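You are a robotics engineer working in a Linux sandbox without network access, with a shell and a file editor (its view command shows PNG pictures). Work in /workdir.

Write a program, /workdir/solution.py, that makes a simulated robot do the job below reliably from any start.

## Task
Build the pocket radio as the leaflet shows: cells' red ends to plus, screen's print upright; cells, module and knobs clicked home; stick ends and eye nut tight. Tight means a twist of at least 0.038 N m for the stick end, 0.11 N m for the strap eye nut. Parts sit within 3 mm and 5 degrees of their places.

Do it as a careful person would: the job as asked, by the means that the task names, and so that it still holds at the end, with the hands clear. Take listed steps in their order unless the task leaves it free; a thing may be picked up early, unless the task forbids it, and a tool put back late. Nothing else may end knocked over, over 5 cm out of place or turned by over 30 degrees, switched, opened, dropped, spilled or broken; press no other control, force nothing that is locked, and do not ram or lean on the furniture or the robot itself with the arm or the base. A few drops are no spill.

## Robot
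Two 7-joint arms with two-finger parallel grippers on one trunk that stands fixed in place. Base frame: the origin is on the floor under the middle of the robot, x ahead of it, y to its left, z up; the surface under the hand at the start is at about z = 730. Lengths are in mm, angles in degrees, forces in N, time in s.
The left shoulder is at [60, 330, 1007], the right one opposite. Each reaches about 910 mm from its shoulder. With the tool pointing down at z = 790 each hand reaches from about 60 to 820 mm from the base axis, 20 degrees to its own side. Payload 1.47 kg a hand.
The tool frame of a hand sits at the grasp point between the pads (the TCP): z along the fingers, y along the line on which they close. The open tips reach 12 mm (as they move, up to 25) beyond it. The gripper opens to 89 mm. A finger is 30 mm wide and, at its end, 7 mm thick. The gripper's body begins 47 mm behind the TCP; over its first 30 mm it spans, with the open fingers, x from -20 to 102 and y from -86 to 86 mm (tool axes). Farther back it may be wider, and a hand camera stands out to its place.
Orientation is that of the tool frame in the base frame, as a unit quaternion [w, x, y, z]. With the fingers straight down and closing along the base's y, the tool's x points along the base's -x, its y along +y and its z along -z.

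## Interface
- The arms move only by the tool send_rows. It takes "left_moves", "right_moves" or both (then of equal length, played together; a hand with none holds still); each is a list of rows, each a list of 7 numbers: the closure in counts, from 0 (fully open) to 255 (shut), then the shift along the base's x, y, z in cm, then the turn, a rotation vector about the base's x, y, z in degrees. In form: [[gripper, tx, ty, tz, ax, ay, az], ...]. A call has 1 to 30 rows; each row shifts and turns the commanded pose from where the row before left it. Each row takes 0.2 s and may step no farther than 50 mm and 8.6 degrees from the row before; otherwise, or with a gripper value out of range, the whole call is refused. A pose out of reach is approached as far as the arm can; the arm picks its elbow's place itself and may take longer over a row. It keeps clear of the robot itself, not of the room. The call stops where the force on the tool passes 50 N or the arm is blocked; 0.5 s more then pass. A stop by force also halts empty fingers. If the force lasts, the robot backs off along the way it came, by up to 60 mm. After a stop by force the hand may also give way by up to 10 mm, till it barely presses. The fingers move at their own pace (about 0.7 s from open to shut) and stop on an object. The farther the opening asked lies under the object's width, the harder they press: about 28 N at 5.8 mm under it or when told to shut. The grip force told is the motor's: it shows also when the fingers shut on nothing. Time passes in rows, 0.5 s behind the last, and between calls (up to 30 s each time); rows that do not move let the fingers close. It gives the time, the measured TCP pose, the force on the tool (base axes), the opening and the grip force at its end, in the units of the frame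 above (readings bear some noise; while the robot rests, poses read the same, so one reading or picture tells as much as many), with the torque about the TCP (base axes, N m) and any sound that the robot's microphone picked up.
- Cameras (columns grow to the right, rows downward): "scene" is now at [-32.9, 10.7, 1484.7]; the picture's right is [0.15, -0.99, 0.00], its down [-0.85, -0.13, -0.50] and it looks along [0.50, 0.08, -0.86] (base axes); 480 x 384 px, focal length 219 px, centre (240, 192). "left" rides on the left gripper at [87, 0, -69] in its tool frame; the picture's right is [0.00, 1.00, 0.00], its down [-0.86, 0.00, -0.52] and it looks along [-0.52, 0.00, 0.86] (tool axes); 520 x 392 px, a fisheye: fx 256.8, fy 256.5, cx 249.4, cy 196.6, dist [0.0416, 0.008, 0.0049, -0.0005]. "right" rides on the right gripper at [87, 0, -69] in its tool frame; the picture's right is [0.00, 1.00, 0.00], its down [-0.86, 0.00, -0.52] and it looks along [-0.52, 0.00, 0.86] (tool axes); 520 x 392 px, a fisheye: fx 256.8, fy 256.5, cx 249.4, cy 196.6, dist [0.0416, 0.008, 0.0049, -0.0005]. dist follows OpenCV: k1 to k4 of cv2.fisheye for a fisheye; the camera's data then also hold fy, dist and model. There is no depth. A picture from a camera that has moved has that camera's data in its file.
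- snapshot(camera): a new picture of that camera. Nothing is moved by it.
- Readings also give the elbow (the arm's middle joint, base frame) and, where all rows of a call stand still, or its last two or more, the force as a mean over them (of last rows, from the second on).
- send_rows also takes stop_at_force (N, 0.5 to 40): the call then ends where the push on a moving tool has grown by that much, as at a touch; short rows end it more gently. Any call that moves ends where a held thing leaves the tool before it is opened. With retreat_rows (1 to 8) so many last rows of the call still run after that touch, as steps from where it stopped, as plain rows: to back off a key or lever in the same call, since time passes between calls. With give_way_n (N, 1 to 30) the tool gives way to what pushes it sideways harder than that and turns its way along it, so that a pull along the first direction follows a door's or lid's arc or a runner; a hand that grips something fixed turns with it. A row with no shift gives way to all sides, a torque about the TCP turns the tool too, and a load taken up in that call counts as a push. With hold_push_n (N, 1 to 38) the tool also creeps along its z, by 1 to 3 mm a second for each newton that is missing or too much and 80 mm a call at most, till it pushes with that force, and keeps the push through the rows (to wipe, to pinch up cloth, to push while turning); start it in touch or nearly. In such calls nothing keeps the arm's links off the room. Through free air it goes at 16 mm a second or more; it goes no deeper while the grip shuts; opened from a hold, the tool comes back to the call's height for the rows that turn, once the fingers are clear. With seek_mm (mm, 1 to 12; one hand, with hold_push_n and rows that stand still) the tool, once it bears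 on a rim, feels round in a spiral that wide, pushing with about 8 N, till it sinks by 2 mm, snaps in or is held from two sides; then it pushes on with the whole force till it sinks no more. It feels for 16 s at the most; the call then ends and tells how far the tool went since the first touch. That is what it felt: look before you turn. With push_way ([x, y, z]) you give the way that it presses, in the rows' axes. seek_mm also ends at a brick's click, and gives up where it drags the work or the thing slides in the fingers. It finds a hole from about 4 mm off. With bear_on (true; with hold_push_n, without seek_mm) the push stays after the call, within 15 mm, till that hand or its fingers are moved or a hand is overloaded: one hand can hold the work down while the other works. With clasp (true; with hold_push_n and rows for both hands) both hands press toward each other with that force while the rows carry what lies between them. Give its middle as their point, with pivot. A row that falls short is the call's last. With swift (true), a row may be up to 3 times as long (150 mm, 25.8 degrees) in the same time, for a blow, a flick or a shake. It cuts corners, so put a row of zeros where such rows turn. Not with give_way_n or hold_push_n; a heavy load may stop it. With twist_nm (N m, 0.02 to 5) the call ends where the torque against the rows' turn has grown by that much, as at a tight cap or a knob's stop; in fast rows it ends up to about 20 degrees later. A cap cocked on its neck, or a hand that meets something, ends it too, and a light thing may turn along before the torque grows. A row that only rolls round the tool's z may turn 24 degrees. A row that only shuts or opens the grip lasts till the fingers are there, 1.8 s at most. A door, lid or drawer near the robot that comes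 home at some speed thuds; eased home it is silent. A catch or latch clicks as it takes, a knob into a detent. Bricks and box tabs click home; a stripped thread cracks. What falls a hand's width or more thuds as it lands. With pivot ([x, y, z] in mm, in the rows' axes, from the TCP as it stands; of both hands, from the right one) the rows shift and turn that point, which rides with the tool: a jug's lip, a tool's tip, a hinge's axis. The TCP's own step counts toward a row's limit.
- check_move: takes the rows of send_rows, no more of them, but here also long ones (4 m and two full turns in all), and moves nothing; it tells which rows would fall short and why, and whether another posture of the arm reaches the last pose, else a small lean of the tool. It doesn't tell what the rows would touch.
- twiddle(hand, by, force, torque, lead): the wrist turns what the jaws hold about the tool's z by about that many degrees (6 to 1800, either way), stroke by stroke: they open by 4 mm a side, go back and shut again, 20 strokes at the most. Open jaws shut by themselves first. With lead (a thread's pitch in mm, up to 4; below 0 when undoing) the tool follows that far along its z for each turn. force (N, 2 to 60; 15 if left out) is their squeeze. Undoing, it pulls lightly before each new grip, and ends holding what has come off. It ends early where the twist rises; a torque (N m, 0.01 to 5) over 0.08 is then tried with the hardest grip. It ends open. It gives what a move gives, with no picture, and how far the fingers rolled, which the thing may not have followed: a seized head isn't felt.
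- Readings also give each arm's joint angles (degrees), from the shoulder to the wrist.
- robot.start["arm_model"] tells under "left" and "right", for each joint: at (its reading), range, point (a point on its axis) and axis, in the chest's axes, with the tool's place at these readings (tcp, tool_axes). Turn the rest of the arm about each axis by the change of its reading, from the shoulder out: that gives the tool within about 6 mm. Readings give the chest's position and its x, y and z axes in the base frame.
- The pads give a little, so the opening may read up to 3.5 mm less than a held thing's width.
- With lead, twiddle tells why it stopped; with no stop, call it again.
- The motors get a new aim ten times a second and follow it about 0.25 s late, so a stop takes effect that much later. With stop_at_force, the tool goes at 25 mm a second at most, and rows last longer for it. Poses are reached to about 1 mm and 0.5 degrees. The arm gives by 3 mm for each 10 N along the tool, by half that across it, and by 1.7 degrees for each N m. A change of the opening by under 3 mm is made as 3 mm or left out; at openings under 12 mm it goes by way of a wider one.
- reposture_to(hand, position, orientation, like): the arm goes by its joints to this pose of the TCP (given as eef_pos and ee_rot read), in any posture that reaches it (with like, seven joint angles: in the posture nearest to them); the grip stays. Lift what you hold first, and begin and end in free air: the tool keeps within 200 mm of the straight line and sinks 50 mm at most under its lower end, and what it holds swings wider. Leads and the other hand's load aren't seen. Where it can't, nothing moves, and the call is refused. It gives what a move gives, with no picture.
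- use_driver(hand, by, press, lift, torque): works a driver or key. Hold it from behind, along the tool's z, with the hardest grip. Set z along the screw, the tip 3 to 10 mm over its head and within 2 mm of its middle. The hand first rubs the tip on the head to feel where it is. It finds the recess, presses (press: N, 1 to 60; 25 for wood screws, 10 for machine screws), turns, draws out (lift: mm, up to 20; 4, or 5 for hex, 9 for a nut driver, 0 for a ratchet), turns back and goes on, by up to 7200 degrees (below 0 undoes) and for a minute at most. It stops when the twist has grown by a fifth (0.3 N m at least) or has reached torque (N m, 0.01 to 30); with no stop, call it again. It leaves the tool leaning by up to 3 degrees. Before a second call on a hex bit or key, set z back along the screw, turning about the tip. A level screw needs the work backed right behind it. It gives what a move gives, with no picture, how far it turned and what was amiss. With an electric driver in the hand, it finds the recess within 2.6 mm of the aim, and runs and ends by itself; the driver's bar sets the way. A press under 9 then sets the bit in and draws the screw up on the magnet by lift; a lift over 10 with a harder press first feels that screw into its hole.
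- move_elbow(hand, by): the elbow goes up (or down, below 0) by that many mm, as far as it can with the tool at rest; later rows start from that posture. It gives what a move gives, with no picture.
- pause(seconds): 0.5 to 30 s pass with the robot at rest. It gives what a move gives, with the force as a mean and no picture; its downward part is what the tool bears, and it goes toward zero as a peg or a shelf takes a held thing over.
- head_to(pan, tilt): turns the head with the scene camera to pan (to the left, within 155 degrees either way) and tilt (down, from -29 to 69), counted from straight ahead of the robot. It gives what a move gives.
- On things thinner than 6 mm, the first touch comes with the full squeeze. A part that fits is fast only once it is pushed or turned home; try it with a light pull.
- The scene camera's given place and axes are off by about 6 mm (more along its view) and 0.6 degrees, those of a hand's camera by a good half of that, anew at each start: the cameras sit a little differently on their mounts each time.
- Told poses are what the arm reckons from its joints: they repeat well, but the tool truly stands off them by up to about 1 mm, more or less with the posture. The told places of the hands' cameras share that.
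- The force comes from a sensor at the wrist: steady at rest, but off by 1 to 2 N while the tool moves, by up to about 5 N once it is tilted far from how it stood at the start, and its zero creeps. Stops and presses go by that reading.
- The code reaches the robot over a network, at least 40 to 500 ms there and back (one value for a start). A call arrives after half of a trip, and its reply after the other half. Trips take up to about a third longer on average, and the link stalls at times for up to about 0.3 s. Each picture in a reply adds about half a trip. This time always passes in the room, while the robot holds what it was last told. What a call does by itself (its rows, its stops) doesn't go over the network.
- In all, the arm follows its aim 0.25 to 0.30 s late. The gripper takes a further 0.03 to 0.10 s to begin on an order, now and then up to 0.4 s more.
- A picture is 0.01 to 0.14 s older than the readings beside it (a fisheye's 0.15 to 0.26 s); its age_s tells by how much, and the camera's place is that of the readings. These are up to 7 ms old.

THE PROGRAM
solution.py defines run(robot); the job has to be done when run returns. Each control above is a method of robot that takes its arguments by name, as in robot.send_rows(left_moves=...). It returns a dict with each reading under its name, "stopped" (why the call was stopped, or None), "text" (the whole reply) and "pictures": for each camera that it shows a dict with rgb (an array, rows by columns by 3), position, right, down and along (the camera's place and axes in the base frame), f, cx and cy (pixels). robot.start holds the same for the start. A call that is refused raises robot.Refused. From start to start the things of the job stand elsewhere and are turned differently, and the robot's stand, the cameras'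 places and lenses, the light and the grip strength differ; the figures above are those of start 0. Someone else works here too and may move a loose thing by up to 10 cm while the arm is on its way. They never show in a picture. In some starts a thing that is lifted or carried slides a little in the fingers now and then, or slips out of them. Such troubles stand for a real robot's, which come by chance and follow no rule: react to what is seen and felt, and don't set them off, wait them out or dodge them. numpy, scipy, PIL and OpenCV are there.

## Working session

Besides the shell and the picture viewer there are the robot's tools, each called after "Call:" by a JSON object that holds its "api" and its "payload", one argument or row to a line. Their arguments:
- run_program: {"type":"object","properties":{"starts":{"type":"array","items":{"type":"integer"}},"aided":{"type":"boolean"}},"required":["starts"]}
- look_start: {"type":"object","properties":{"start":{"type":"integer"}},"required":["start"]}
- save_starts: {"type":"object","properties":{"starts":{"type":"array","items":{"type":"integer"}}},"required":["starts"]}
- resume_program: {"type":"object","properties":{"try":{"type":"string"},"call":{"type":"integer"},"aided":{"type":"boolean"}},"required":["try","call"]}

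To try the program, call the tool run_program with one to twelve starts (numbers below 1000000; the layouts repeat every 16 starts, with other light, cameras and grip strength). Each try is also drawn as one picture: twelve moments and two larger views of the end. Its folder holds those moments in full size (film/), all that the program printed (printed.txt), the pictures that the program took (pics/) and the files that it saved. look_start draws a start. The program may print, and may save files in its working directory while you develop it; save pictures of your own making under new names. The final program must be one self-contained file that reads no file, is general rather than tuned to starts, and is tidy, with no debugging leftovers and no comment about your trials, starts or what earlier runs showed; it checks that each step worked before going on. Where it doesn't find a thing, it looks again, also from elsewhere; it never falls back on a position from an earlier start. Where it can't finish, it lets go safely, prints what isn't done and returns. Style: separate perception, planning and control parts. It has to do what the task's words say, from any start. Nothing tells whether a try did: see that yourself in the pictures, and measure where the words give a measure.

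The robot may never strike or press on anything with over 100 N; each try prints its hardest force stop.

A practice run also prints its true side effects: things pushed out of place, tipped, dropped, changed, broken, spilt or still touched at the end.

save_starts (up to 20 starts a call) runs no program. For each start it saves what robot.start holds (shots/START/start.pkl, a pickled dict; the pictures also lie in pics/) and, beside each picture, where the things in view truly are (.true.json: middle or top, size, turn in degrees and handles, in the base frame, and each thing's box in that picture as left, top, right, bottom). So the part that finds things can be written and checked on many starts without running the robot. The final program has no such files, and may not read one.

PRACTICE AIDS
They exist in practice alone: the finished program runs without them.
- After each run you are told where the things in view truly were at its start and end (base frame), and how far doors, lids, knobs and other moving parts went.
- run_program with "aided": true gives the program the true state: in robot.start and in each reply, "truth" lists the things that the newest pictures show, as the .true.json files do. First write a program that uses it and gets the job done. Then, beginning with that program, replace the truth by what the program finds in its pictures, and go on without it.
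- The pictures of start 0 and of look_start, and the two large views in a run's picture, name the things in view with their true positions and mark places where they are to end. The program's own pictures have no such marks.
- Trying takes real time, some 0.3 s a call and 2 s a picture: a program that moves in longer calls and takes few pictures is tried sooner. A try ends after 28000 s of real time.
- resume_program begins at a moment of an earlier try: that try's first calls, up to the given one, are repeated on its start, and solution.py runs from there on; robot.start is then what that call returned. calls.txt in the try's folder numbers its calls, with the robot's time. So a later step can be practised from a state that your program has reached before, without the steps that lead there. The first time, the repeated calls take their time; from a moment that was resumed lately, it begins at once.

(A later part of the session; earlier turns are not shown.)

```bash
cd /workdir && cat src/g_arm.py src/h_grasp.py
```

```text
# ======================================================================================
# Planning
# ======================================================================================

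CRUISE_Z = 858.0
TRANSIT_Z = 890.0
TIP_LEAN = -15.0
STAND_LEAN = 69.0


def hand_at(tool, opening):
    return Thing(hand_shape(round(opening)), tool)


def line(start, end, step=40.0):
    """Poses on the straight way from one pose to the other, at most a step and a row's turn apart."""
    way = np.r_[end[:3, 3] - start[:3, 3], turn_between(start, end)]
    count = int(max(norm(way[:3]) / step, norm(way[3:]) / 8)) + 1
    return [nudged(start, way * fraction) for fraction in np.linspace(0, 1, count + 1)]


def raised(tool, height=CRUISE_Z):
    return placed(tool, (*tool[:2, 3], max(tool[2, 3], height)))


class Arm:
    """The kinematics of one arm, with the elbow up and, as far as it can be, in the plane of shoulder and hand."""

    def __init__(self, start, side):
        model = start["arm_model"][side]
        chest, tool = np.eye(4), np.eye(4)
        chest[:3] = np.transpose([*start["chest axes"], start["chest position"]])
        tool[:3] = np.transpose([*model["tool_axes"], model["tcp"]])
        self.side, self.sign = side, 1 if side == "left" else -1
        self.readings, self.tool = np.array(model["at"]), chest @ tool
        self.points, self.axes = apply(chest, model["point"]), unit(model["axis"] @ chest[:3, :3].T)
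        self.limits = np.add(model["range"], (6, -6))
        self.limits[3] = 40, 176

    def forward(self, joints):
        """The tool's pose, and a point on each joint's axis with that axis."""
        pose, points, axes = np.eye(4), [], []
        for point, axis, angle in zip(self.points, self.axes, joints - self.readings):
            points.append(apply(pose, point))
            axes.append(pose[:3, :3] @ axis)
            link = turn(axis, angle)
            pose = pose @ placed(link, point - link[:3, :3] @ point)
        return pose @ self.tool, np.array(points), np.array(axes)

    def polar(self, position):
        """The distance and the bearing of a position from the shoulder."""
        offset = (position - self.points[0])[:2]
        return norm(offset), heading(offset)

    def pose_at(self, distance, bearing, height, yaw, lean=np.zeros(3)):
        position = self.points[0, :2] + distance * turn(Z, bearing)[:2, 0]
        return shift(*position, height) @ turn(lean) @ turn(Z, yaw) @ DOWN

    def coordinates(self, tool, wrist=None):
        """What pose_at takes for this pose; the yaw is wound as far as the last joint is."""
        distance, bearing = self.polar(tool[:3, 3])
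        lean = swing(-Z, tool[:3, 2])
        usual = bearing + self.sign * (180 + (wrist or 0))
        yaw = usual + wrapped(heading(-(turn(-lean) @ tool)[:3, 0]) - usual)
        return np.r_[distance, bearing, tool[2, 3], yaw, lean]

    def wrist_angle(self, tool):
        """Roughly where the last joint stands for this pose."""
        _, bearing, _, yaw = self.coordinates(tool)[:4]
        return self.sign * (yaw - bearing) - 180

    def posture(self, tool):
        """The joint angles for a pose, or None if it is out of reach."""
        bearing = self.polar(tool[:3, 3])[1]
        wanted = np.array([-self.sign * bearing, 10, 0, 120, 0, 50, np.clip(self.wrist_angle(tool), -160, 160)])
        joints = wanted
        for count in range(70):
            pose, points, axes = self.forward(joints)
            miss = np.r_[(tool[:3, 3] - pose[:3, 3]) / 5, turn_between(pose, tool)]
            if count > 15 and norm(miss) < 0.1:
                return joints
            slopes = np.r_[np.radians(np.cross(axes, pose[:3, 3] - points).T) / 5, axes.T]
            if count > 15:
                slopes = slopes * ((joints > self.limits[:, 0]) & (joints < self.limits[:, 1]))
            back = slopes.T @ np.linalg.inv(slopes @ slopes.T + 1e-3 * np.eye(6))
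            change = back @ miss + (count < 15) * 0.3 * (np.eye(7) - back @ slopes) @ (wanted - joints)
            joints = np.clip(joints + change / max(1, np.abs(change).max() / 20), *self.limits.T)
        return None

    def path(self, start, start_wrist, end, end_wrist, step=40.0):
        """Poses a row apart that lead round the shoulder from one pose to the other."""
        first, last = self.coordinates(start, start_wrist), self.coordinates(end, end_wrist)
        span = last - first
        length = norm([span[0], np.radians(span[1]) * max(first[0], last[0]), span[2]])
        count = int(max(length / step, (abs(span[3]) + norm(span[4:])) / 8)) + 1
        return [self.pose_at(*values[:4], values[4:]) for values in np.linspace(first, last, count + 1)]


def levelled(thing):
    """The thing as it would lie on level ground: its steepest axis vertical."""
    axes = thing.pose[:3, :3].T
    steepest = axes[np.abs(axes[:, 2]).argmax()]
    return thing.at(nudged(thing.pose, np.r_[0, 0, 0, swing(steepest * np.sign(steepest[2]), Z)], thing.middle))


def stands(thing):
    return thing.pose[2, 2] > 0.85


def is_round(thing):
    return thing.kind.symmetry == ROUND


def fingertips_at(pose, width):
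    """The tool's pose when the middle of its fingertips is at the pose."""
    return pose @ shift(z=-finger_reach(width))


def building_grasps(thing):
    """Tool poses and widths by which a standing part can go straight into the radio."""
    turns = range(0, 360, min(thing.kind.symmetry, 180))
    return [(fingertips_at(thing.pose @ shift(*place) @ turn(Z, yaw + extra) @ DOWN, width), width)
            for place, yaw, width in thing.kind.grips for extra in turns if stands(thing)]


def level_directions(thing):
    """The level directions along which the jaws can take a part."""
    if is_round(thing) and abs(thing.pose[2, 2]) > 0.85:
        return [turn(Z, yaw)[:3, 0] for yaw in range(0, 360, 45)]
    axes = thing.pose[:3, :3].T
    first = axes[2] if abs(axes[2, 2]) < 0.85 else axes[1]
    return [turn(Z, heading(first) + yaw)[:3, 0] for yaw in range(0, 360, 90)]


def tipping_grasps(thing):
    """Grasps from which a quarter turn stands a lying part up, or lays down one that is on its head.

    The end that is to go down juts out beside the fingers, and the camera is on the other side.
    """
    if stands(thing):
        return []
    points, grasps = thing.points(), []
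    low, high = points[:, 2].min(), points[:, 2].max()
    on_head = thing.pose[2, 2] < -0.85
    for way in level_directions(thing)[:None if on_head else 1]:
        width, axis = np.ptp(points @ np.cross(Z, way)), way if on_head else thing.pose[:3, 2]
        for lift in {0, max(high - low - 19, 0)}:
            corner = np.r_[thing.middle[:2], low + lift + 11]
            corner += way * ((points @ axis).min() + 6.5 - corner @ axis) / (way @ axis)
            pose = shift(*corner) @ turn(Z, heading(way) + 180) @ turn(Y, TIP_LEAN) @ DOWN @ shift(10, 0, 5)
            grasps.append((fingertips_at(pose, width), width))
    return [grasp for grasp in grasps if grasp[1] < 70]


def carrying_grasps(thing):
    """Grasps that only serve to bring a part to a better place."""
    points, grasps = thing.points(), building_grasps(thing)
    low, high = np.percentile(apply(thing.pose, thing.shape.solids[0].corners)[:, 2], (0, 100))
    for way in level_directions(thing):
        across = np.cross(Z, way)
        width, most = np.ptp(points @ across), min(np.ptp(points @ way) / 2, 24)
        for offset, height in itertools.product((0, -most, most), {low + 2, max(high - 12, low + 2)}):
            pose = shift(*(thing.middle + offset * way)[:2], height) @ turn(Z, heading(way)) @ DOWN
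            if width < 70:
                grasps.append((fingertips_at(pose, width), width))
    leaning = [(shift(z=2.6) @ tool @ shift(z=finger_reach(width)) @ turn(Y, lean) @ shift(z=-finger_reach(width)), width)
               for tool, width in grasps for lean in (-15, 15) if high - low > 17]
    return grasps + leaning


@dataclasses.dataclass(eq=False)
class Plan:
    """How one arm takes a part and where it brings it: into its seat, or else down on a better place."""

    arm: Arm
    thing: Thing
    pick: np.ndarray
    width: float
    opening: float
    cost: float
    end: np.ndarray = None
    builds: bool = False

    def hover(self):
        """The pose from which the open fingers go straight down over the part."""
        nearest = apply(inverse(self.pick), self.thing.points())[:, 2].min()
        return self.pick @ shift(z=nearest - finger_reach(self.opening) - 10)


class Planner:
    """Chooses arm, grasp and destination. After failures it is given some chance, so that it tries other ways."""

    def __init__(self, world, arms):
        self.world, self.arms = world, arms
        self.active, self.chance = None, 0.0
        self.random = np.random.default_rng(0)

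    def jitter(self):
        return self.chance * self.random.random()

    def plan(self, thing, step):
        """The best next move for a part, or None."""
        others = self.world.others(thing)
        return (self.building(thing, step, others) or self.moving(thing, tipping_grasps, step, others)
                or self.moving(thing, carrying_grasps, step, others))

    def strain(self, arm, tool):
        """A cost for working near the limits of an arm."""
        return (max(abs(arm.polar(tool[:3, 3])[0] - 470) - 170, 0) + max(abs(arm.wrist_angle(tool)) - 140, 0)
                + 0.5 * max(-arm.sign * tool[1, 3], 0))

    def reaches(self, arm, tool):
        """Whether the arm gets to the pose from above, with its wrist clear of the bench and the leaflet."""
        joints = arm.posture(tool) if arm.sign * tool[1, 3] > -220 else None
        if joints is None or arm.posture(raised(tool)) is None:
            return False
        forearm = np.linspace(*arm.forward(joints)[1][[3, 5]], 5)
        return forearm[:, 2].min() > BOARD_Z + 100 and self.world.surroundings.clearance(forearm).min() > 55

    def room(self, tool, opening, others):
        """How far the hand stays from other things; below zero if it meets one or the ground."""
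        hand = hand_at(tool, opening)
        if hand.gap(self.world.floor, 1) < 0.3:
            return -1.0
        return hand.gap([self.world.surroundings, *self.world.near(tool[:3, 3], others, 130)], 8)

    def picks(self, thing, grasps, others, arms):
        """The plans for taking a part that have room and are within reach, the best first."""
        plans = []
        for tool, width in grasps:
            for margin in (14, 10, 7):
                plan = Plan(None, thing, tool, width, width + margin, 0)
                room = self.room(tool, plan.opening, others)
                if room > 1.5 and min(self.room(tool, width, others), self.room(plan.hover(), plan.opening, others)) > 1:
                    tip = apply(tool, (0, 0, finger_reach(width))) - thing.middle
                    cost = (12 * (14 - margin) + 12 * (8 - room) + 2 * norm(tip[:2]) + 10 * tip[2]
                            + 2 * norm(swing(-Z, tool[:3, 2])))
                    plans += [dataclasses.replace(plan, arm=arm, cost=cost + self.strain(arm, tool) + self.jitter()
                                                  + 30 * (arm is not self.active)) for arm in arms]
                    break
        return (plan for plan in sorted(plans, key=lambda plan: plan.cost) if self.reaches(plan.arm, plan.pick))

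    def leads(self, plan, end):
        """Whether the arm gets from the pick to the end pose, past the leaflet."""
        arm = plan.arm
        if not self.reaches(arm, end):
            return False
        path = arm.path(raised(plan.pick), arm.posture(plan.pick)[6], raised(end), arm.posture(end)[6])
        return all(hand_at(tool, plan.width).gap([self.world.surroundings], 5) > 2 for tool in path[::2])

    def builders(self, step):
        """The arms that can work at the step's seat."""
        tip = self.world.seat(step) @ shift(*step.kind.grips[0][0])
        return [arm for arm in self.arms if arm.polar(tip[:3, 3])[0] < 709 and arm.sign * tip[1, 3] > -220]

    def building(self, thing, step, others):
        """A plan that takes the part straight to its seat."""
        for plan in self.picks(thing, building_grasps(thing), others, self.builders(step)):
            ends = [end for end, width in building_grasps(thing.at(self.world.seat(step)))
                    if width == plan.width and self.same_hold(plan, thing.at(self.world.seat(step)), end)]
            wrist = plan.arm.wrist_angle
            ends.sort(key=lambda end: self.strain(plan.arm, end) + 0.1 * abs(wrist(end) - wrist(plan.pick)) + self.jitter())
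            for end in ends:
                if hand_at(end, plan.opening).gap([self.world.surroundings], 5) > 2 and self.leads(plan, end):
                    return dataclasses.replace(plan, end=end, builds=True)
        return None

    @staticmethod
    def same_hold(plan, seated, end):
        """Whether the part, held as in the plan, lies rightly in its seat with the fingers where they have room."""
        carried = seated.back @ end @ inverse(plan.pick) @ plan.thing.pose
        closing = (seated.back @ end)[:3, 1]
        return (norm(carried[:3, 3]) < 1 and abs(wrapped(heading(carried[:3, 1]) - 90, seated.kind.symmetry)) < 2
                and (is_round(seated) or any(abs(closing @ turn(Z, yaw)[:3, 1]) > 0.99 for _, yaw, _ in seated.kind.grips)))

    def moving(self, thing, grasps_of, step, others):
        """A plan that sets the part down where the next move is possible."""
        tipping = grasps_of is tipping_grasps
        for plan in itertools.islice(self.picks(thing, grasps_of(thing), others, self.arms), 4):
            for spot in self.spots(plan, step, others):
                for end, landed in self.set_downs(plan, spot, tipping):
                    if (landed.gap([self.world.jig, *others], 9) > 8 and self.room(end, plan.opening, others) > 4
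                            and self.leads(plan, end) and self.leads_on(landed, step, others)):
                        return dataclasses.replace(plan, end=end)
        return None

    def leads_on(self, thing, step, others):
        if stands(thing):
            return self.building(thing, step, others) is not None
        return any(self.picks(thing, tipping_grasps(thing), others, self.arms))

    def spots(self, plan, step, others):
        """Some free places on the board that both the carrying and a building arm reach, the best first."""
        world, radius = self.world, plan.thing.shape.radius
        local = np.array([(x, y, 1.5) for x in range(-160, 91, 15) for y in range(-290, 291, 15)])
        spots = apply(world.site, local)
        room = np.min([thing.clearance(spots * (1, 1, 0) + (0, 0, z)) for thing in [world.jig, world.strips, *others]
                       for z in (BOARD_Z + 1.5, BOARD_Z + 6)], 0, initial=radius + 35,
                      where=np.arange(2 * len(others) + 4)[:, None] != 3)
        room = np.minimum(room, 15 + (np.array([150, 320]) - np.abs(local[:, :2] + (35, 0))).min(1))
        stretch = [np.maximum(np.abs(norm((spots - arm.points[0])[:, :2]) - 460) - 120, 0)
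                   + np.maximum(-arm.sign * spots[:, 1] - 100, 0) for arm in [plan.arm, *self.builders(step)]]
        cost = (stretch[0] + np.min(stretch[1:], 0, initial=1e3) - 6 * room + 0.1 * norm(spots - plan.thing.middle)
                + self.chance * self.random.random(len(spots)))
        chosen = []
        for spot in spots[cost.argsort()]:
            if len(chosen) < 8 and all(norm(spot - other) > 40 for other in chosen):
                chosen.append(spot)
        return chosen

    def set_downs(self, plan, spot, tipping):
        """Tool poses that set the held part on the spot, each with the part as it will then lie."""
        arm, thing = plan.arm, plan.thing
        held = inverse(plan.pick) @ thing.pose
        if tipping:
            bearing = arm.polar(spot)[1]
            poses = [turn(Z, bearing + arm.sign * yaw) @ turn(Y, STAND_LEAN) @ DOWN @ held for yaw in (88, 72, 105)]
        else:
            level = levelled(thing).pose
            square = heading(level_directions(thing)[0])
            poses = [turn(Z, yaw - square) @ level for yaw in range(0, 360, 30)]
            poses.sort(key=lambda pose: abs(wrapped(heading(pose[:3, 1]) - heading(level[:3, 1]))) + self.jitter())
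        for pose in poses:
            lowered = self.on_ground(thing.at(pose), spot)
            yield lowered.pose @ inverse(held), self.on_ground(levelled(lowered), spot)

    def on_ground(self, thing, spot):
        """The thing, moved without turning until it rests over the spot."""
        thing = thing.at(shift(*spot - thing.middle) @ thing.pose)
        points = thing.points()
        return thing.at(shift(z=(self.world.ground(points) - points[:, 2]).max()) @ thing.pose)

    def looker(self, thing, step):
        """The arm that should look at a part: the one that is likely to take it."""
        plan = self.plan(thing, step)
        return plan.arm if plan else min(self.arms, key=lambda arm: arm.polar(thing.middle)[0])

    def look_pose(self, arm, place, height, twist, lean=0.0):
        """A pose over the place, or as near to it as the arm gets, with the camera turned by the twist."""
        distance, bearing = arm.polar(place)
        for most in range(700, 560, -20):
            tool = arm.pose_at(np.clip(distance, 250, most), bearing, height, bearing + arm.sign * twist) @ turn(Y, lean)
            if arm.posture(tool) is not None and hand_at(tool, WIDEST).gap([self.world.surroundings], 5) > 2:
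                break
        return tool

    def face_look_pose(self, arm, thing):
        """A pose from which the camera sees the part's telling face from low down, or None."""
        face = telling_face(thing)
        for distance in (52, 75, 100):
            tool = shift(*face[:3, 3]) @ turn(Z, heading(-face[:3, 2])) @ turn(Y, TIP_LEAN) @ DOWN @ shift(z=-distance)
            if self.room(tool, WIDEST, self.world.radio + self.world.loose) > 4 and self.reaches(arm, tool):
                return tool
        return None

    def survey_poses(self, arm):
        """Poses from which the camera covers the arm's half of the work area."""
        for x, y in ((30, 110), (-130, 110), (-130, 330), (30, 330)):
            place = apply(self.world.site, (x, arm.sign * y, 0)) + self.chance * self.random.uniform(-0.3, 0.3, 3)
            yield self.look_pose(arm, place, 895, 20 + 0.3 * self.jitter(), 15)


def seated(thing, seat):
    """The pose in the seat that is nearest to the part's, where its symmetry leaves a choice."""
    period = 1e-6 if is_round(thing) else thing.kind.symmetry
    level = nudged(thing.pose, np.r_[0, 0, 0, swing(thing.pose[:3, 2], seat[:3, 2])])
    yaw = heading((inverse(seat) @ level)[:3, 0])
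    return seat @ turn(Z, yaw - wrapped(yaw, period))


def misfit(thing, seat):
    """How far a part is beside and above its seat, and by what angle it is turned out of it."""
    offset = thing.pose[:3, 3] - seat[:3, 3]
    return norm(offset[:2]), offset[2], norm(turn_between(seated(thing, seat), thing.pose))
```

```bash
cd /workdir && cut -c1-190 runs/015_start36/log.txt | head -90
```

```text
9 #6 shell [548.7  39.1] 0.56
16 #10 shell [539.   25.5] 0.73
25 #18 cal [543.   25.4 741. ] -0.33 30 [-2.6 -1.   3.6]
52 #37 shell [541.1  26.9] 0.71
61 #45 cal [542.9  25.3 741. ] 0.07 30 [-0.5 -0.8  3.1]
80 #58 survey fa0.90 ce0.89 kn0.83 kn0.83 li0.78 ce0.80 pi0.76 th0.74 sc0.63 st0.67 st0.60 ey0.59 lacking [] cpu 13
97 #64 LEFT CELL p21 cell [367.9 196.6 750.2] y-84 t0 sc0.87 | err [-0.1 -0.4  0.2] y-174.0 t9
108 #69     hover p22 [ 0.3 -0.3 -0. ] cell [368.2 196.4 750.2] y-84 t0 sc0.90 | err [ 0.2 -0.6  0.2] y-174.0 t9
116 #74     took left builds open +14 w 18.0 off [0.5 0.4 0.1] [ 22.  -0.   2. 156.  -0.  24.  29.]
122 #77      check_hold p23 d [ 0.   0.2 -0.8] [0.  0.5 0. ] cell [501.2  62.6 777.8] y-0 t0 sc0.72 | err [0.2 0.6 0.8] y-90.0 t10
122 #77      track p23 d [-1.7 -0.9 -0. ] [-0.   0.   0.4] shell [541.3  24.6 767.7] y0 t0 sc0.85
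125 #79       send 3 at [499.6, 62.3, 788.2] F [-0.1, 0.4, 0.3] T [-0.04, 0.02, 0.0] w 18.0   stopped in row 4 (left hand): TOUCH
125 #79       height 13.7 [ 0.7 -0. ]
129 #80       send 3 at [501.1, 63.1, 782.1] F [-0.1, 3.2, 2.9] T [0.0, -0.02, -0.01] w 18.0   
129 #80       height 7.6 [2.2 0.8]
129 #81      check_hold p24 d [ 1.7  0.1 -0.9] [ 0.  -0.5 -0.1] cell [501.5  64.5 763.5] y0 t1 sc0.71 | err [0.5 2.5 1.5] y-90.0 t10
131 #83      check_hold p25 d [ 0.1 -0.1 -0.2] [-0.   0.1 -0. ] cell [500.   63.3 776.6] y0 t1 sc0.71 | err [0.  2.3 1.6] y-90.0 t10
131 #83      track p25 d [-0.7 -0.2 -0. ] [-0.   0.   0.2] shell [540.6  24.4 767.7] y0 t0 sc0.84
135 #86       send 3 at [498.5, 59.9, 788.2] F [-0.3, 0.0, 0.1] T [0.0, -0.04, 0.01] w 18.0   stopped in row 3 (left hand): TOUCH
135 #86       height 14.9 [ 0.4 -0.1]
139 #87       send 3 at [498.1, 60.1, 788.1] F [-1.0, 1.1, 3.2] T [-0.09, 0.03, -0.04] w 18.0   
139 #87       height 14.8 [-0.  0.]
139 #88      check_hold p26 d [-0.4 -0.  -0.2] [-0.   2.6 -0.1] cell [498.4  60.9 770.1] y0 t2 sc0.73 | err [0.4 1.9 2.1] y-90.0 t10
141 #90      check_hold p27 d [-0.3  0.   0.2] [-0.  -0.5 -0. ] cell [498.3  61.3 775.9] y0 t2 sc0.71 | err [0.3 1.3 1.9] y-90.0 t10
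141 #90      track p27 d [ 0.7 -0.1 -0. ] [-0.   0.   0.1] shell [541.3  24.3 767.7] y0 t0 sc0.84
146 #94       send 3 at [499.0, 61.0, 787.0] F [-0.1, 0.4, 0.3] T [-0.03, 0.0, 0.0] w 18.0   stopped in row 3 (left hand): TOUCH
146 #94       height 13.8 [ 0.2 -0.4]
151 #95       send 3 at [498.9, 61.2, 786.8] F [0.1, 1.4, 2.4] T [-0.12, 0.0, 0.0] w 18.0   
151 #95       height 13.6 [ 0.  -0.3]
160 #96       send 8 4 at [498.2, 64.6, 781.1] F [2.4, 0.1, -0.3] T [-0.06, -0.1, -0.07] w 18.0   stopped in row 8 (left hand): it sank and bears again, or is held from two sides; the comman
162 #97       send 1.5 at [498.3, 64.6, 781.1] F [0.8, 0.2, 0.1] T [-0.04, -0.09, -0.02] w 18.0   
162 #98      check_hold p28 d [-0.2  0.  -0.8] [-0.  -2.9  0. ] cell [498.7  64.9 763.7] y-1 t3 sc0.71 | err [0.7 1.9 1.7] y-91.0 t11
164 #100      check_hold p29 d [-0.1  0.  -0.1] [-0.  0.  0.] cell [497.9  65.  776.7] y-1 t3 sc0.72 | err [-0.1  2.   1.7] y-91.0 t11
164 #100      track p29 d [-0.4  0.8 -0. ] [-0.  0. -0.] shell [541.   25.1 767.7] y0 t0 sc0.81
168 #104       align [-0.5  0.2  0.4] [ 0.2 -0.2 -0.3]
170 #105       send 3 at [498.4, 61.1, 786.0] F [-0.7, 0.3, 0.1] T [-0.01, -0.06, -0.01] w 18.0   stopped in row 3 (left hand): TOUCH
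170 #105       height 13.7 [ 0.  -0.2]
175 #106       send 3 at [498.8, 60.6, 785.8] F [1.3, 0.1, 2.7] T [-0.09, -0.01, 0.04] w 18.0   
175 #106       height 13.5 [ 0.5 -0.7]
180 #107       send 8 4 at [499.8, 63.7, 779.2] F [1.0, -1.1, 0.0] T [0.07, -0.05, -0.05] w 18.0   stopped in row 8 (left hand): it sank and bears again, or is held from two sides; the comma
182 #108       send 1.5 at [499.8, 63.7, 779.2] F [0.2, -0.6, 0.5] T [0.12, -0.03, -0.05] w 18.0   
182 #109      check_hold p30 d [ 0.7  0.  -0.1] [-0.  -2.8  0.1] cell [500.3  65.9 762. ] y-1 t3 sc0.73 | err [0.3 2.9 2. ] y-91.0 t11
184 #110 !!! the part didn't go into its seat
189 #113      check_hold p31 d [-2.4  0.   1.5] [-0.   0.1  0. ] cell [366.4 196.7 773.5] y-84 t3 sc0.86 | err [ 0.4 -0.3  0.5] y-174.0 t10
192 #114       send 3 at [368.7, 196.5, 771.6] F [-0.1, 0.0, 0.2] T [-0.03, -0.06, -0.01] w 18.0   stopped in row 11 (left hand): TOUCH
206 #123 LEFT CELL p33 cell [367.8 196.6 750.1] y-84 t0 sc0.87 | err [-0.2  0.6  0.1] y-174.0 t9
218 #128     hover p34 [ 0.  -0.1 -0. ] cell [367.8 196.4 750.1] y-84 t0 sc0.90 | err [-0.2  0.4  0.1] y-174.0 t9
226 #133     took left builds open +14 w 18.3 off [-0.1  0.5 -0.1] [ 24.  -0.  -0. 156.   0.  24.  29.]
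232 #136      check_hold p35 d [ 1.6  0.2 -1.2] [ 0.  -0.3  0.1] cell [499.5  63.9 777.9] y-0 t0 sc0.71 | err [0.5 1.9 0.9] y-90.0 t10
232 #136      track p35 d [-0.4  0.3  0. ] [-0.  -0.  -0.1] shell [540.5  25.4 767.7] y0 t0 sc0.80
238 #140       send 3 at [498.3, 60.7, 788.6] F [-0.5, 0.4, 0.6] T [-0.04, -0.01, -0.02] w 18.0   stopped in row 4 (left hand): TOUCH
238 #140       height 14.4 [ 0.3 -0.1]
242 #141       send 3 at [498.4, 60.8, 788.4] F [0.8, 0.2, 2.6] T [-0.09, -0.09, 0.04] w 18.0   
242 #141       height 14.2 [ 0.4 -0. ]
242 #142      check_hold p36 d [ 0.1 -0.  -0.6] [-0.   2.8 -0.1] cell [498.8  62.4 769.9] y1 t3 sc0.72 | err [-0.2  1.4  1.9] y-90.0 t10
244 #144      check_hold p37 d [ 0.3 -0.1 -0.4] [-0.   0.2 -0.1] cell [498.4  63.2 777. ] y0 t3 sc0.72 | err [0.4 1.2 2. ] y-90.0 t10
244 #144      track p37 d [ 0.8 -0.9 -0. ] [-0.   0.   0.3] shell [541.4  24.5 767.7] y0 t0 sc0.84
250 #149       send 3 at [498.1, 60.6, 786.7] F [-0.7, 0.2, 0.5] T [-0.01, -0.07, 0.0] w 18.0   stopped in row 4 (left hand): TOUCH
250 #149       height 13.5 [-0.7 -0.2]
255 #150       send 3 at [498.5, 60.9, 786.6] F [0.2, -0.2, 2.5] T [-0.17, -0.04, 0.02] w 18.0   
255 #150       height 13.4 [-0.3  0.1]
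255 #151      check_hold p38 d [ 0.4 -0.  -0.3] [-0.   0.5 -0. ] cell [498.8  62.  768.7] y1 t0 sc0.70 | err [-0.2  2.   2.7] y-90.0 t10
256 #153      check_hold p39 d [-0.5  0.1  0.2] [ 0.  -0.7 -0. ] cell [498.9  61.4 775.9] y1 t1 sc0.73 | err [-0.1  1.4  1.9] y-90.0 t10
256 #153      track p39 d [ 1.1 -0.5  0. ] [-0.  0. -0.] shell [542.5  24.  767.7] y0 t0 sc0.86
261 #157       align [ 0.6 -0.3 -0.3] [0.4 0.  0.1]
263 #158       send 3 at [500.7, 59.5, 787.3] F [-0.1, 0.1, 0.3] T [-0.04, -0.01, 0.0] w 18.0   stopped in row 3 (left hand): TOUCH
263 #158       height 14.2 [ 0.8 -0.5]
267 #159       send 3 at [500.1, 60.0, 787.1] F [-0.8, 1.0, 2.7] T [-0.13, 0.02, -0.03] w 18.0   
267 #159       height 14.0 [ 0.3 -0.1]
278 #160       send 8 4 at [500.9, 63.9, 779.1] F [0.2, -0.3, 1.3] T [-0.04, -0.05, -0.01] w 18.0   stopped in row 8 (left hand): it sank and bears again, or is held from two sides; the comm
279 #161       send 1.5 at [500.9, 63.8, 779.1] F [-1.0, 0.5, 2.5] T [-0.02, -0.02, 0.0] w 18.0   
279 #162      check_hold p40 d [ 1.6  0.  -1.3] [ 0.  -3.7 -0. ] cell [501.3  67.1 762.1] y0 t3 sc0.70 | err [0.3 4.1 3.1] y-90.0 t11
281 #164      check_hold p41 d [ 1.1 -0.1 -0.7] [-0.  -0.5 -0. ] cell [501.3  68.5 777.1] y0 t4 sc0.69 | err [0.3 4.5 3.1] y-90.0 t11
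281 #164      track p41 d [-1.5 -0.8 -0. ] [0. 0. 0.] shell [541.1  23.2 767.7] y1 t0 sc0.73
287 #169       send 3 at [498.3, 55.2, 788.0] F [-2.3, 2.2, 1.6] T [0.0, -0.03, 0.0] w 18.0   stopped in row 2 (left hand): TOUCH
287 #169       height 17.0 [-0.2  0.5]
292 #170       send 3 at [498.4, 55.3, 787.3] F [-2.5, 2.9, 1.8] T [-0.01, 0.03, -0.03] w 18.0   
292 #170       height 16.3 [-0.1  0.6]
298 #171       send 8 4 at [497.5, 55.3, 781.8] F [0.3, -0.2, -0.5] T [0.11, -0.04, 0.12] w 18.0 snap  stopped in row 8 (left hand): it sank and bears again, or is held from two sides; the c
300 #172       send 1.5 at [497.5, 55.4, 781.8] F [0.0, -0.2, 0.7] T [0.09, -0.03, 0.07] w 18.0   
300 #173      check_hold p42 d [-1.5  0.1  0.8] [-0.   0.3  0.1] cell [497.7  59.6 765. ] y3 t1 sc0.73 | err [-0.3  2.6  3. ] y-87.0 t10
301 #174 !!! the part didn't go into its seat
307 #177      check_hold p43 d [-0.3  0.   0.6] [-0.  -1.2  0.1] cell [370.2 196.9 775.8] y-84 t3 sc0.83 | err [ 3.2 -0.1  1.8] y-174.0 t10
310 #178       send 3 at [368.1, 196.5, 780.4] F [0.0, 0.0, 0.0] T [-0.02, -0.02, 0.0] w 18.0   stopped in row 7 (left hand): TOUCH
312 #180       send at [368.1, 196.5, 857.6] F [-0.2, 0.0, -0.1] T [0.0, -0.02, 0.01] w 31.9 thud  
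323 #187 LEFT CELL p45 cell [394.   38.2 750.2] y-54 t0 sc0.81 | err [0.  0.2 0.2] y-143.0 t14
329 #190     hover p46 [-0.4  0.4 -0. ] cell [393.6  38.6 750.2] y-54 t0 sc0.85 | err [-0.4  0.6  0.2] y-143.0 t14
337 #195       align [-0.   0.   0.8] [ 0.2 -0.2  0. ]
338 #196     took left builds open +14 w 18.3 off [ 0.1  0.6 -0.6] [  42.   15.   -0.  135.    0.   30. -102.]
343 #199      check_hold p47 d [-0.5 -0.1  0.5] [0.  0.4 0. ] cell [498.7  61.  775.5] y0 t1 sc0.77 | err [-0.3  1.  -0.5] y-89.0 t13
```

```bash
cd /workdir && cut -c1-170 runs/015_start37/log.txt | grep -v "check_hold\|track\|mark" | sed -n 6,75p
```

```text
89 #58 survey fa0.90 sc0.87 ce0.88 kn0.84 kn0.83 ce0.85 pi0.84 th0.77 li0.72 st0.73 st0.72 lacking ['eye nut'] cpu 12
105 #64 LEFT CELL p21 cell [321.6 151.3 750.2] y106 t0 sc0.85 | err [0.6 0.3 0.2] y16.0 t9
116 #69     hover p22 [ 0.1 -0.1 -0. ] cell [321.6 151.2 750.2] y106 t0 sc0.79 | err [0.6 0.2 0.2] y16.0 t9
126 #75     took left builds open +14 w 18.2 off [ 0.1  0.1 -0.3] [  34.   -3.    1.  160.   -0.   23. -130.]
131 #77       send at [367.1, 118.9, 858.3] F [-0.3, -0.2, -0.1] T [0.03, -0.04, 0.02] w 0.0   stopped in row 14 (left hand): the held thing left the tool; the commanded 
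131 #77 !!! the part slipped out of the fingers
142 #85 LEFT CELL p24 cell [362.1 123.2 750.2] y-178 t0 sc0.77 | err [0.1 0.2 0.2] y92.0 t24
150 #88     hover p25 [-0.1 -0.1  0. ] cell [362.  123.1 750.2] y-178 t0 sc0.90 | err [0.  0.1 0.2] y92.0 t24
159 #94     took left builds open +14 w 18.5 off [ 0.1 -0.2  0.4] [ 27.   4.   7. 151.  -2.  24. -53.]
171 #99       send 3 at [449.5, 61.6, 787.5] F [-0.1, 0.0, 0.2] T [-0.02, -0.03, 0.0] w 18.2   stopped in row 4 (left hand): TOUCH
171 #99       height 13.2 [ 0.1 -0.2]
176 #100       send 3 at [450.8, 62.5, 781.9] F [0.9, 2.6, 1.9] T [0.03, -0.04, 0.0] w 18.2   
176 #100       height 7.6 [1.4 0.7]
179 #102       send 22 at [451.3, 62.1, 774.7] F [-5.9, 8.4, 21.4] T [0.27, 0.1, -0.02] w 18.2 snap  
181 #103       send 1.5 at [450.9, 62.3, 775.0] F [0.5, 2.7, 2.0] T [0.17, -0.01, 0.03] w 18.2   
196 #112      confirm p29 d [ 0.2 -0.3  0.2] [-0.9 -0.2 -0. ] cell [451.2  62.6 755.2] y-0 t1 sc0.87 | err [0.2 0.6 0.2] y-90.0 t24
205 #118 RIGHT CELL p31 cell [320.9 217.3 750.2] y122 t0 sc0.78 | err [-0.1  0.3  0.2] y32.0 t9
216 #123     hover p32 [ 0.2  0.2 -0. ] cell [321.1 217.5 750.2] y122 t0 sc0.92 | err [0.1 0.5 0.2] y32.0 t9
225 #129     took left builds open +14 w 18.2 off [ 0.5 -0.3 -0.4] [ 22.  -9.   2. 167.   1.  22.  54.]
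238 #136       align [-0.8 -0.1 -0. ] [ 0.2 -0.  -0.3]
241 #138       send 3 at [451.0, -13.2, 782.1] F [-0.1, 0.1, -1.4] T [0.0, -0.03, 0.0] w 18.2   stopped in row 4 (left hand): TOUCH
241 #138       height 6.4 [-0.1 -0.4]
243 #139       send 22 at [452.3, -13.7, 775.6] F [-8.2, 8.9, 22.2] T [0.12, 0.19, -0.06] w 18.2 snap  
245 #140       send 1.5 at [451.3, -13.5, 775.7] F [-0.8, 1.8, 3.1] T [0.11, 0.03, 0.0] w 18.2   
258 #149      confirm p35 d [0.  0.  0.3] [ 0.2 -0.  -0. ] cell [451.8 -12.1 755.3] y-0 t0 sc0.88 | err [0.8 0.9 0.3] y-90.0 t9
266 #155 LINK MODULE p37 link module [442.2 161.4 753.3] y71 t0 sc0.74 | err [ 0.2  0.4 -0.7] y161.0 t0
273 #158     hover p38 [-0.1  0.3 -0. ] link module [442.1 161.7 753.3] y71 t0 sc0.89 | err [ 0.1  0.7 -0.7] y161.0 t0
278 #160     took left builds open +14 w 24.1 off [-0.2 -0.1  0. ] [ 25.  11.  -1. 140.   0.  29. -86.]
293 #169       send 3 at [528.9, 24.4, 782.7] F [-0.1, 0.0, 0.4] T [0.05, -0.02, 0.0] w 24.1   stopped in row 4 (left hand): TOUCH
293 #169       height 0.6 [ 0.2 -0.1]
296 #170       send 26 at [530.1, 24.4, 780.8] F [-11.2, 7.8, 26.6] T [0.26, 0.22, -0.03] w 24.1 snap  
298 #171       send 1.5 at [529.4, 24.7, 780.9] F [0.4, -0.1, 0.3] T [0.04, -0.15, 0.0] w 24.1   
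312 #180      confirm p41 d [-0.9 -0.2 -0.5] [-0.6  0.5  0. ] link module [529.2  25.3 755.9] y180 t1 sc0.80 | err [ 0.2  0.3 -1.1] y-90.0 t0
324 #188 SCREEN BOARD p43 screen board [ 398.8 -257.7  753.6] y-111 t0 sc0.85 | err [ 0.8  0.3 -0.4] y160.0 t0
338 #193     hover p44 [-0.4  0.2 -0. ] screen board [ 398.4 -257.6  753.6] y-111 t0 sc0.86 | err [ 0.4  0.4 -0.4] y160.0 t0
348 #199     took right builds open +14 w 21.1 off [-0.6 -0.1  0.3] [  8.   4.   3. 151.  -1.  24.  32.]
352 #201       send at [449.6, -204.9, 857.6] F [-0.5, -0.2, -1.0] T [0.03, -0.08, 0.02] w 0.0   stopped in row 6 (right hand): the held thing left the tool; the commande
352 #201 !!! the part slipped out of the fingers
364 #209 SCREEN BOARD p46 screen board [ 419.2 -233.2  753.7] y-99 t0 sc0.85 | err [ 0.2 -0.2 -0.3] y171.0 t0
379 #214     hover p47 [-0.3 -0.1 -0. ] screen board [ 418.9 -233.3  753.7] y-99 t0 sc0.88 | err [-0.1 -0.3 -0.3] y171.0 t0
390 #220     took right builds open +14 w 21.1 off [ 0.2  0.4 -0.1] [ 15.   3.   1. 153.  -0.  25.  26.]
405 #229       send 3 at [482.1, 2.6, 789.9] F [-0.6, -0.2, 0.5] T [0.05, -0.08, 0.0] w 20.8   stopped in row 4 (right hand): TOUCH
405 #229       height 0.9 [0.8 0.5]
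417 #238      confirm p50 d [ 0.4 -0.4  0.3] [0.3 0.  0.2] screen board [481.9  25.4 772. ] y0 t0 sc0.76 | err [-0.1  0.4 -0. ] y-90.0 t0
426 #244 THROTTLE GIMBAL p52 throttle gimbal [ 551.6 -292.8  765. ] y14 t0 sc0.83 | err [0.6 0.2 0. ] y105.0 t0
438 #249     hover p53 [ 0.1  0.2 -0. ] throttle gimbal [ 551.8 -292.6  765. ] y14 t0 sc0.85 | err [0.8 0.4 0. ] y105.0 t0
447 #253     took right builds open +14 w 45.9 off [-0.4  0.5 -0.1] [  5.  21.  -0. 123.   0.  36.  80.]
459 #260       align [-0.7  0.2  0.3] [-0.  -0.1 -0. ]
462 #262       send 3 at [521.9, 67.4, 795.8] F [-0.2, 0.1, 0.6] T [0.02, -0.06, -0.01] w 45.9   stopped in row 4 (right hand): TOUCH
462 #262       height 5.9 [-0.4  0.1]
467 #263       send 3 at [522.4, 66.5, 793.4] F [-0.3, -3.2, 1.4] T [-0.09, -0.07, 0.03] w 45.9   
467 #263       height 3.5 [-0.1 -1.2]
479 #273       send 3 at [521.8, 69.8, 791.6] F [-0.1, -0.3, 0.4] T [0.1, -0.07, 0.01] w 45.9   stopped in row 4 (right hand): TOUCH
479 #273       height 0.1 [ 0.2 -0.1]
495 #282      confirm p58 d [ 0.1 -0.3  0.1] [-0.3 -0.3 -0.2] throttle gimbal [521.9  69.7 768.1] y-0 t0 sc0.83 | err [0.9 0.7 0.1] y90.0 t0
507 #290 PITCH GIMBAL p60 pitch gimbal [579.4 145.8 765. ] y17 t0 sc0.85 | err [0.4 0.8 0. ] y17.0 t0
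520 #295     hover p61 [ 0.3 -0.1  0. ] pitch gimbal [579.7 145.7 765. ] y17 t0 sc0.91 | err [0.7 0.7 0. ] y17.0 t0
529 #300       align [0.2 0.3 0.5] [-0.1  0.1 -0.2]
531 #301     took left builds open +14 w 45.9 off [-0.9 -0.2  0.7] [ 21.  30.  -2. 109.   1.  42. 126.]
535 #303       send at [553.6, 52.1, 857.9] F [-0.1, -0.2, 0.1] T [0.02, -0.02, 0.0] w 0.0   stopped in row 5 (left hand): the held thing left the tool; the commanded pos
535 #303 !!! the part slipped out of the fingers
564 #317 PITCH GIMBAL p65 pitch gimbal [517.  -21.4 771.4] y1 t90 sc0.61 | err [-131.   -80.4   18.4] y108.0 t90
578 #322     hover p66 [ 2.2 -0.3 -0. ] pitch gimbal [519.2 -21.7 771.4] y2 t90 sc0.38 | err [-128.8  -80.7   18.4] y108.0 t90
586 #326 !!! the fingers closed to 0.0 mm instead of 46
600 #335 PITCH GIMBAL p68 pitch gimbal [519.2 -24.3 771.5] y-4 t90 sc0.61 | err [-128.8  -83.3   18.5] y108.0 t90
613 #340     hover p69 [ 1.2  0.5 -0. ] pitch gimbal [520.4 -23.8 771.5] y-3 t90 sc0.40 | err [-127.6  -82.8   18.5] y108.0 t90
618 #342 !!! the fingers closed to 0.0 mm instead of 46
635 #352 PITCH GIMBAL p71 pitch gimbal [518.7 -20.3 771.4] y5 t90 sc0.54 | err [-129.3  -79.3   18.4] y108.0 t90
655 #359     hover p72 [ 0.8  0.9 -0. ] pitch gimbal [519.5 -19.3 771.4] y-1 t90 sc0.40 | err [-128.5  -78.3   18.4] y108.0 t90
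660 #361 !!! the fingers closed to 0.0 mm instead of 46
```

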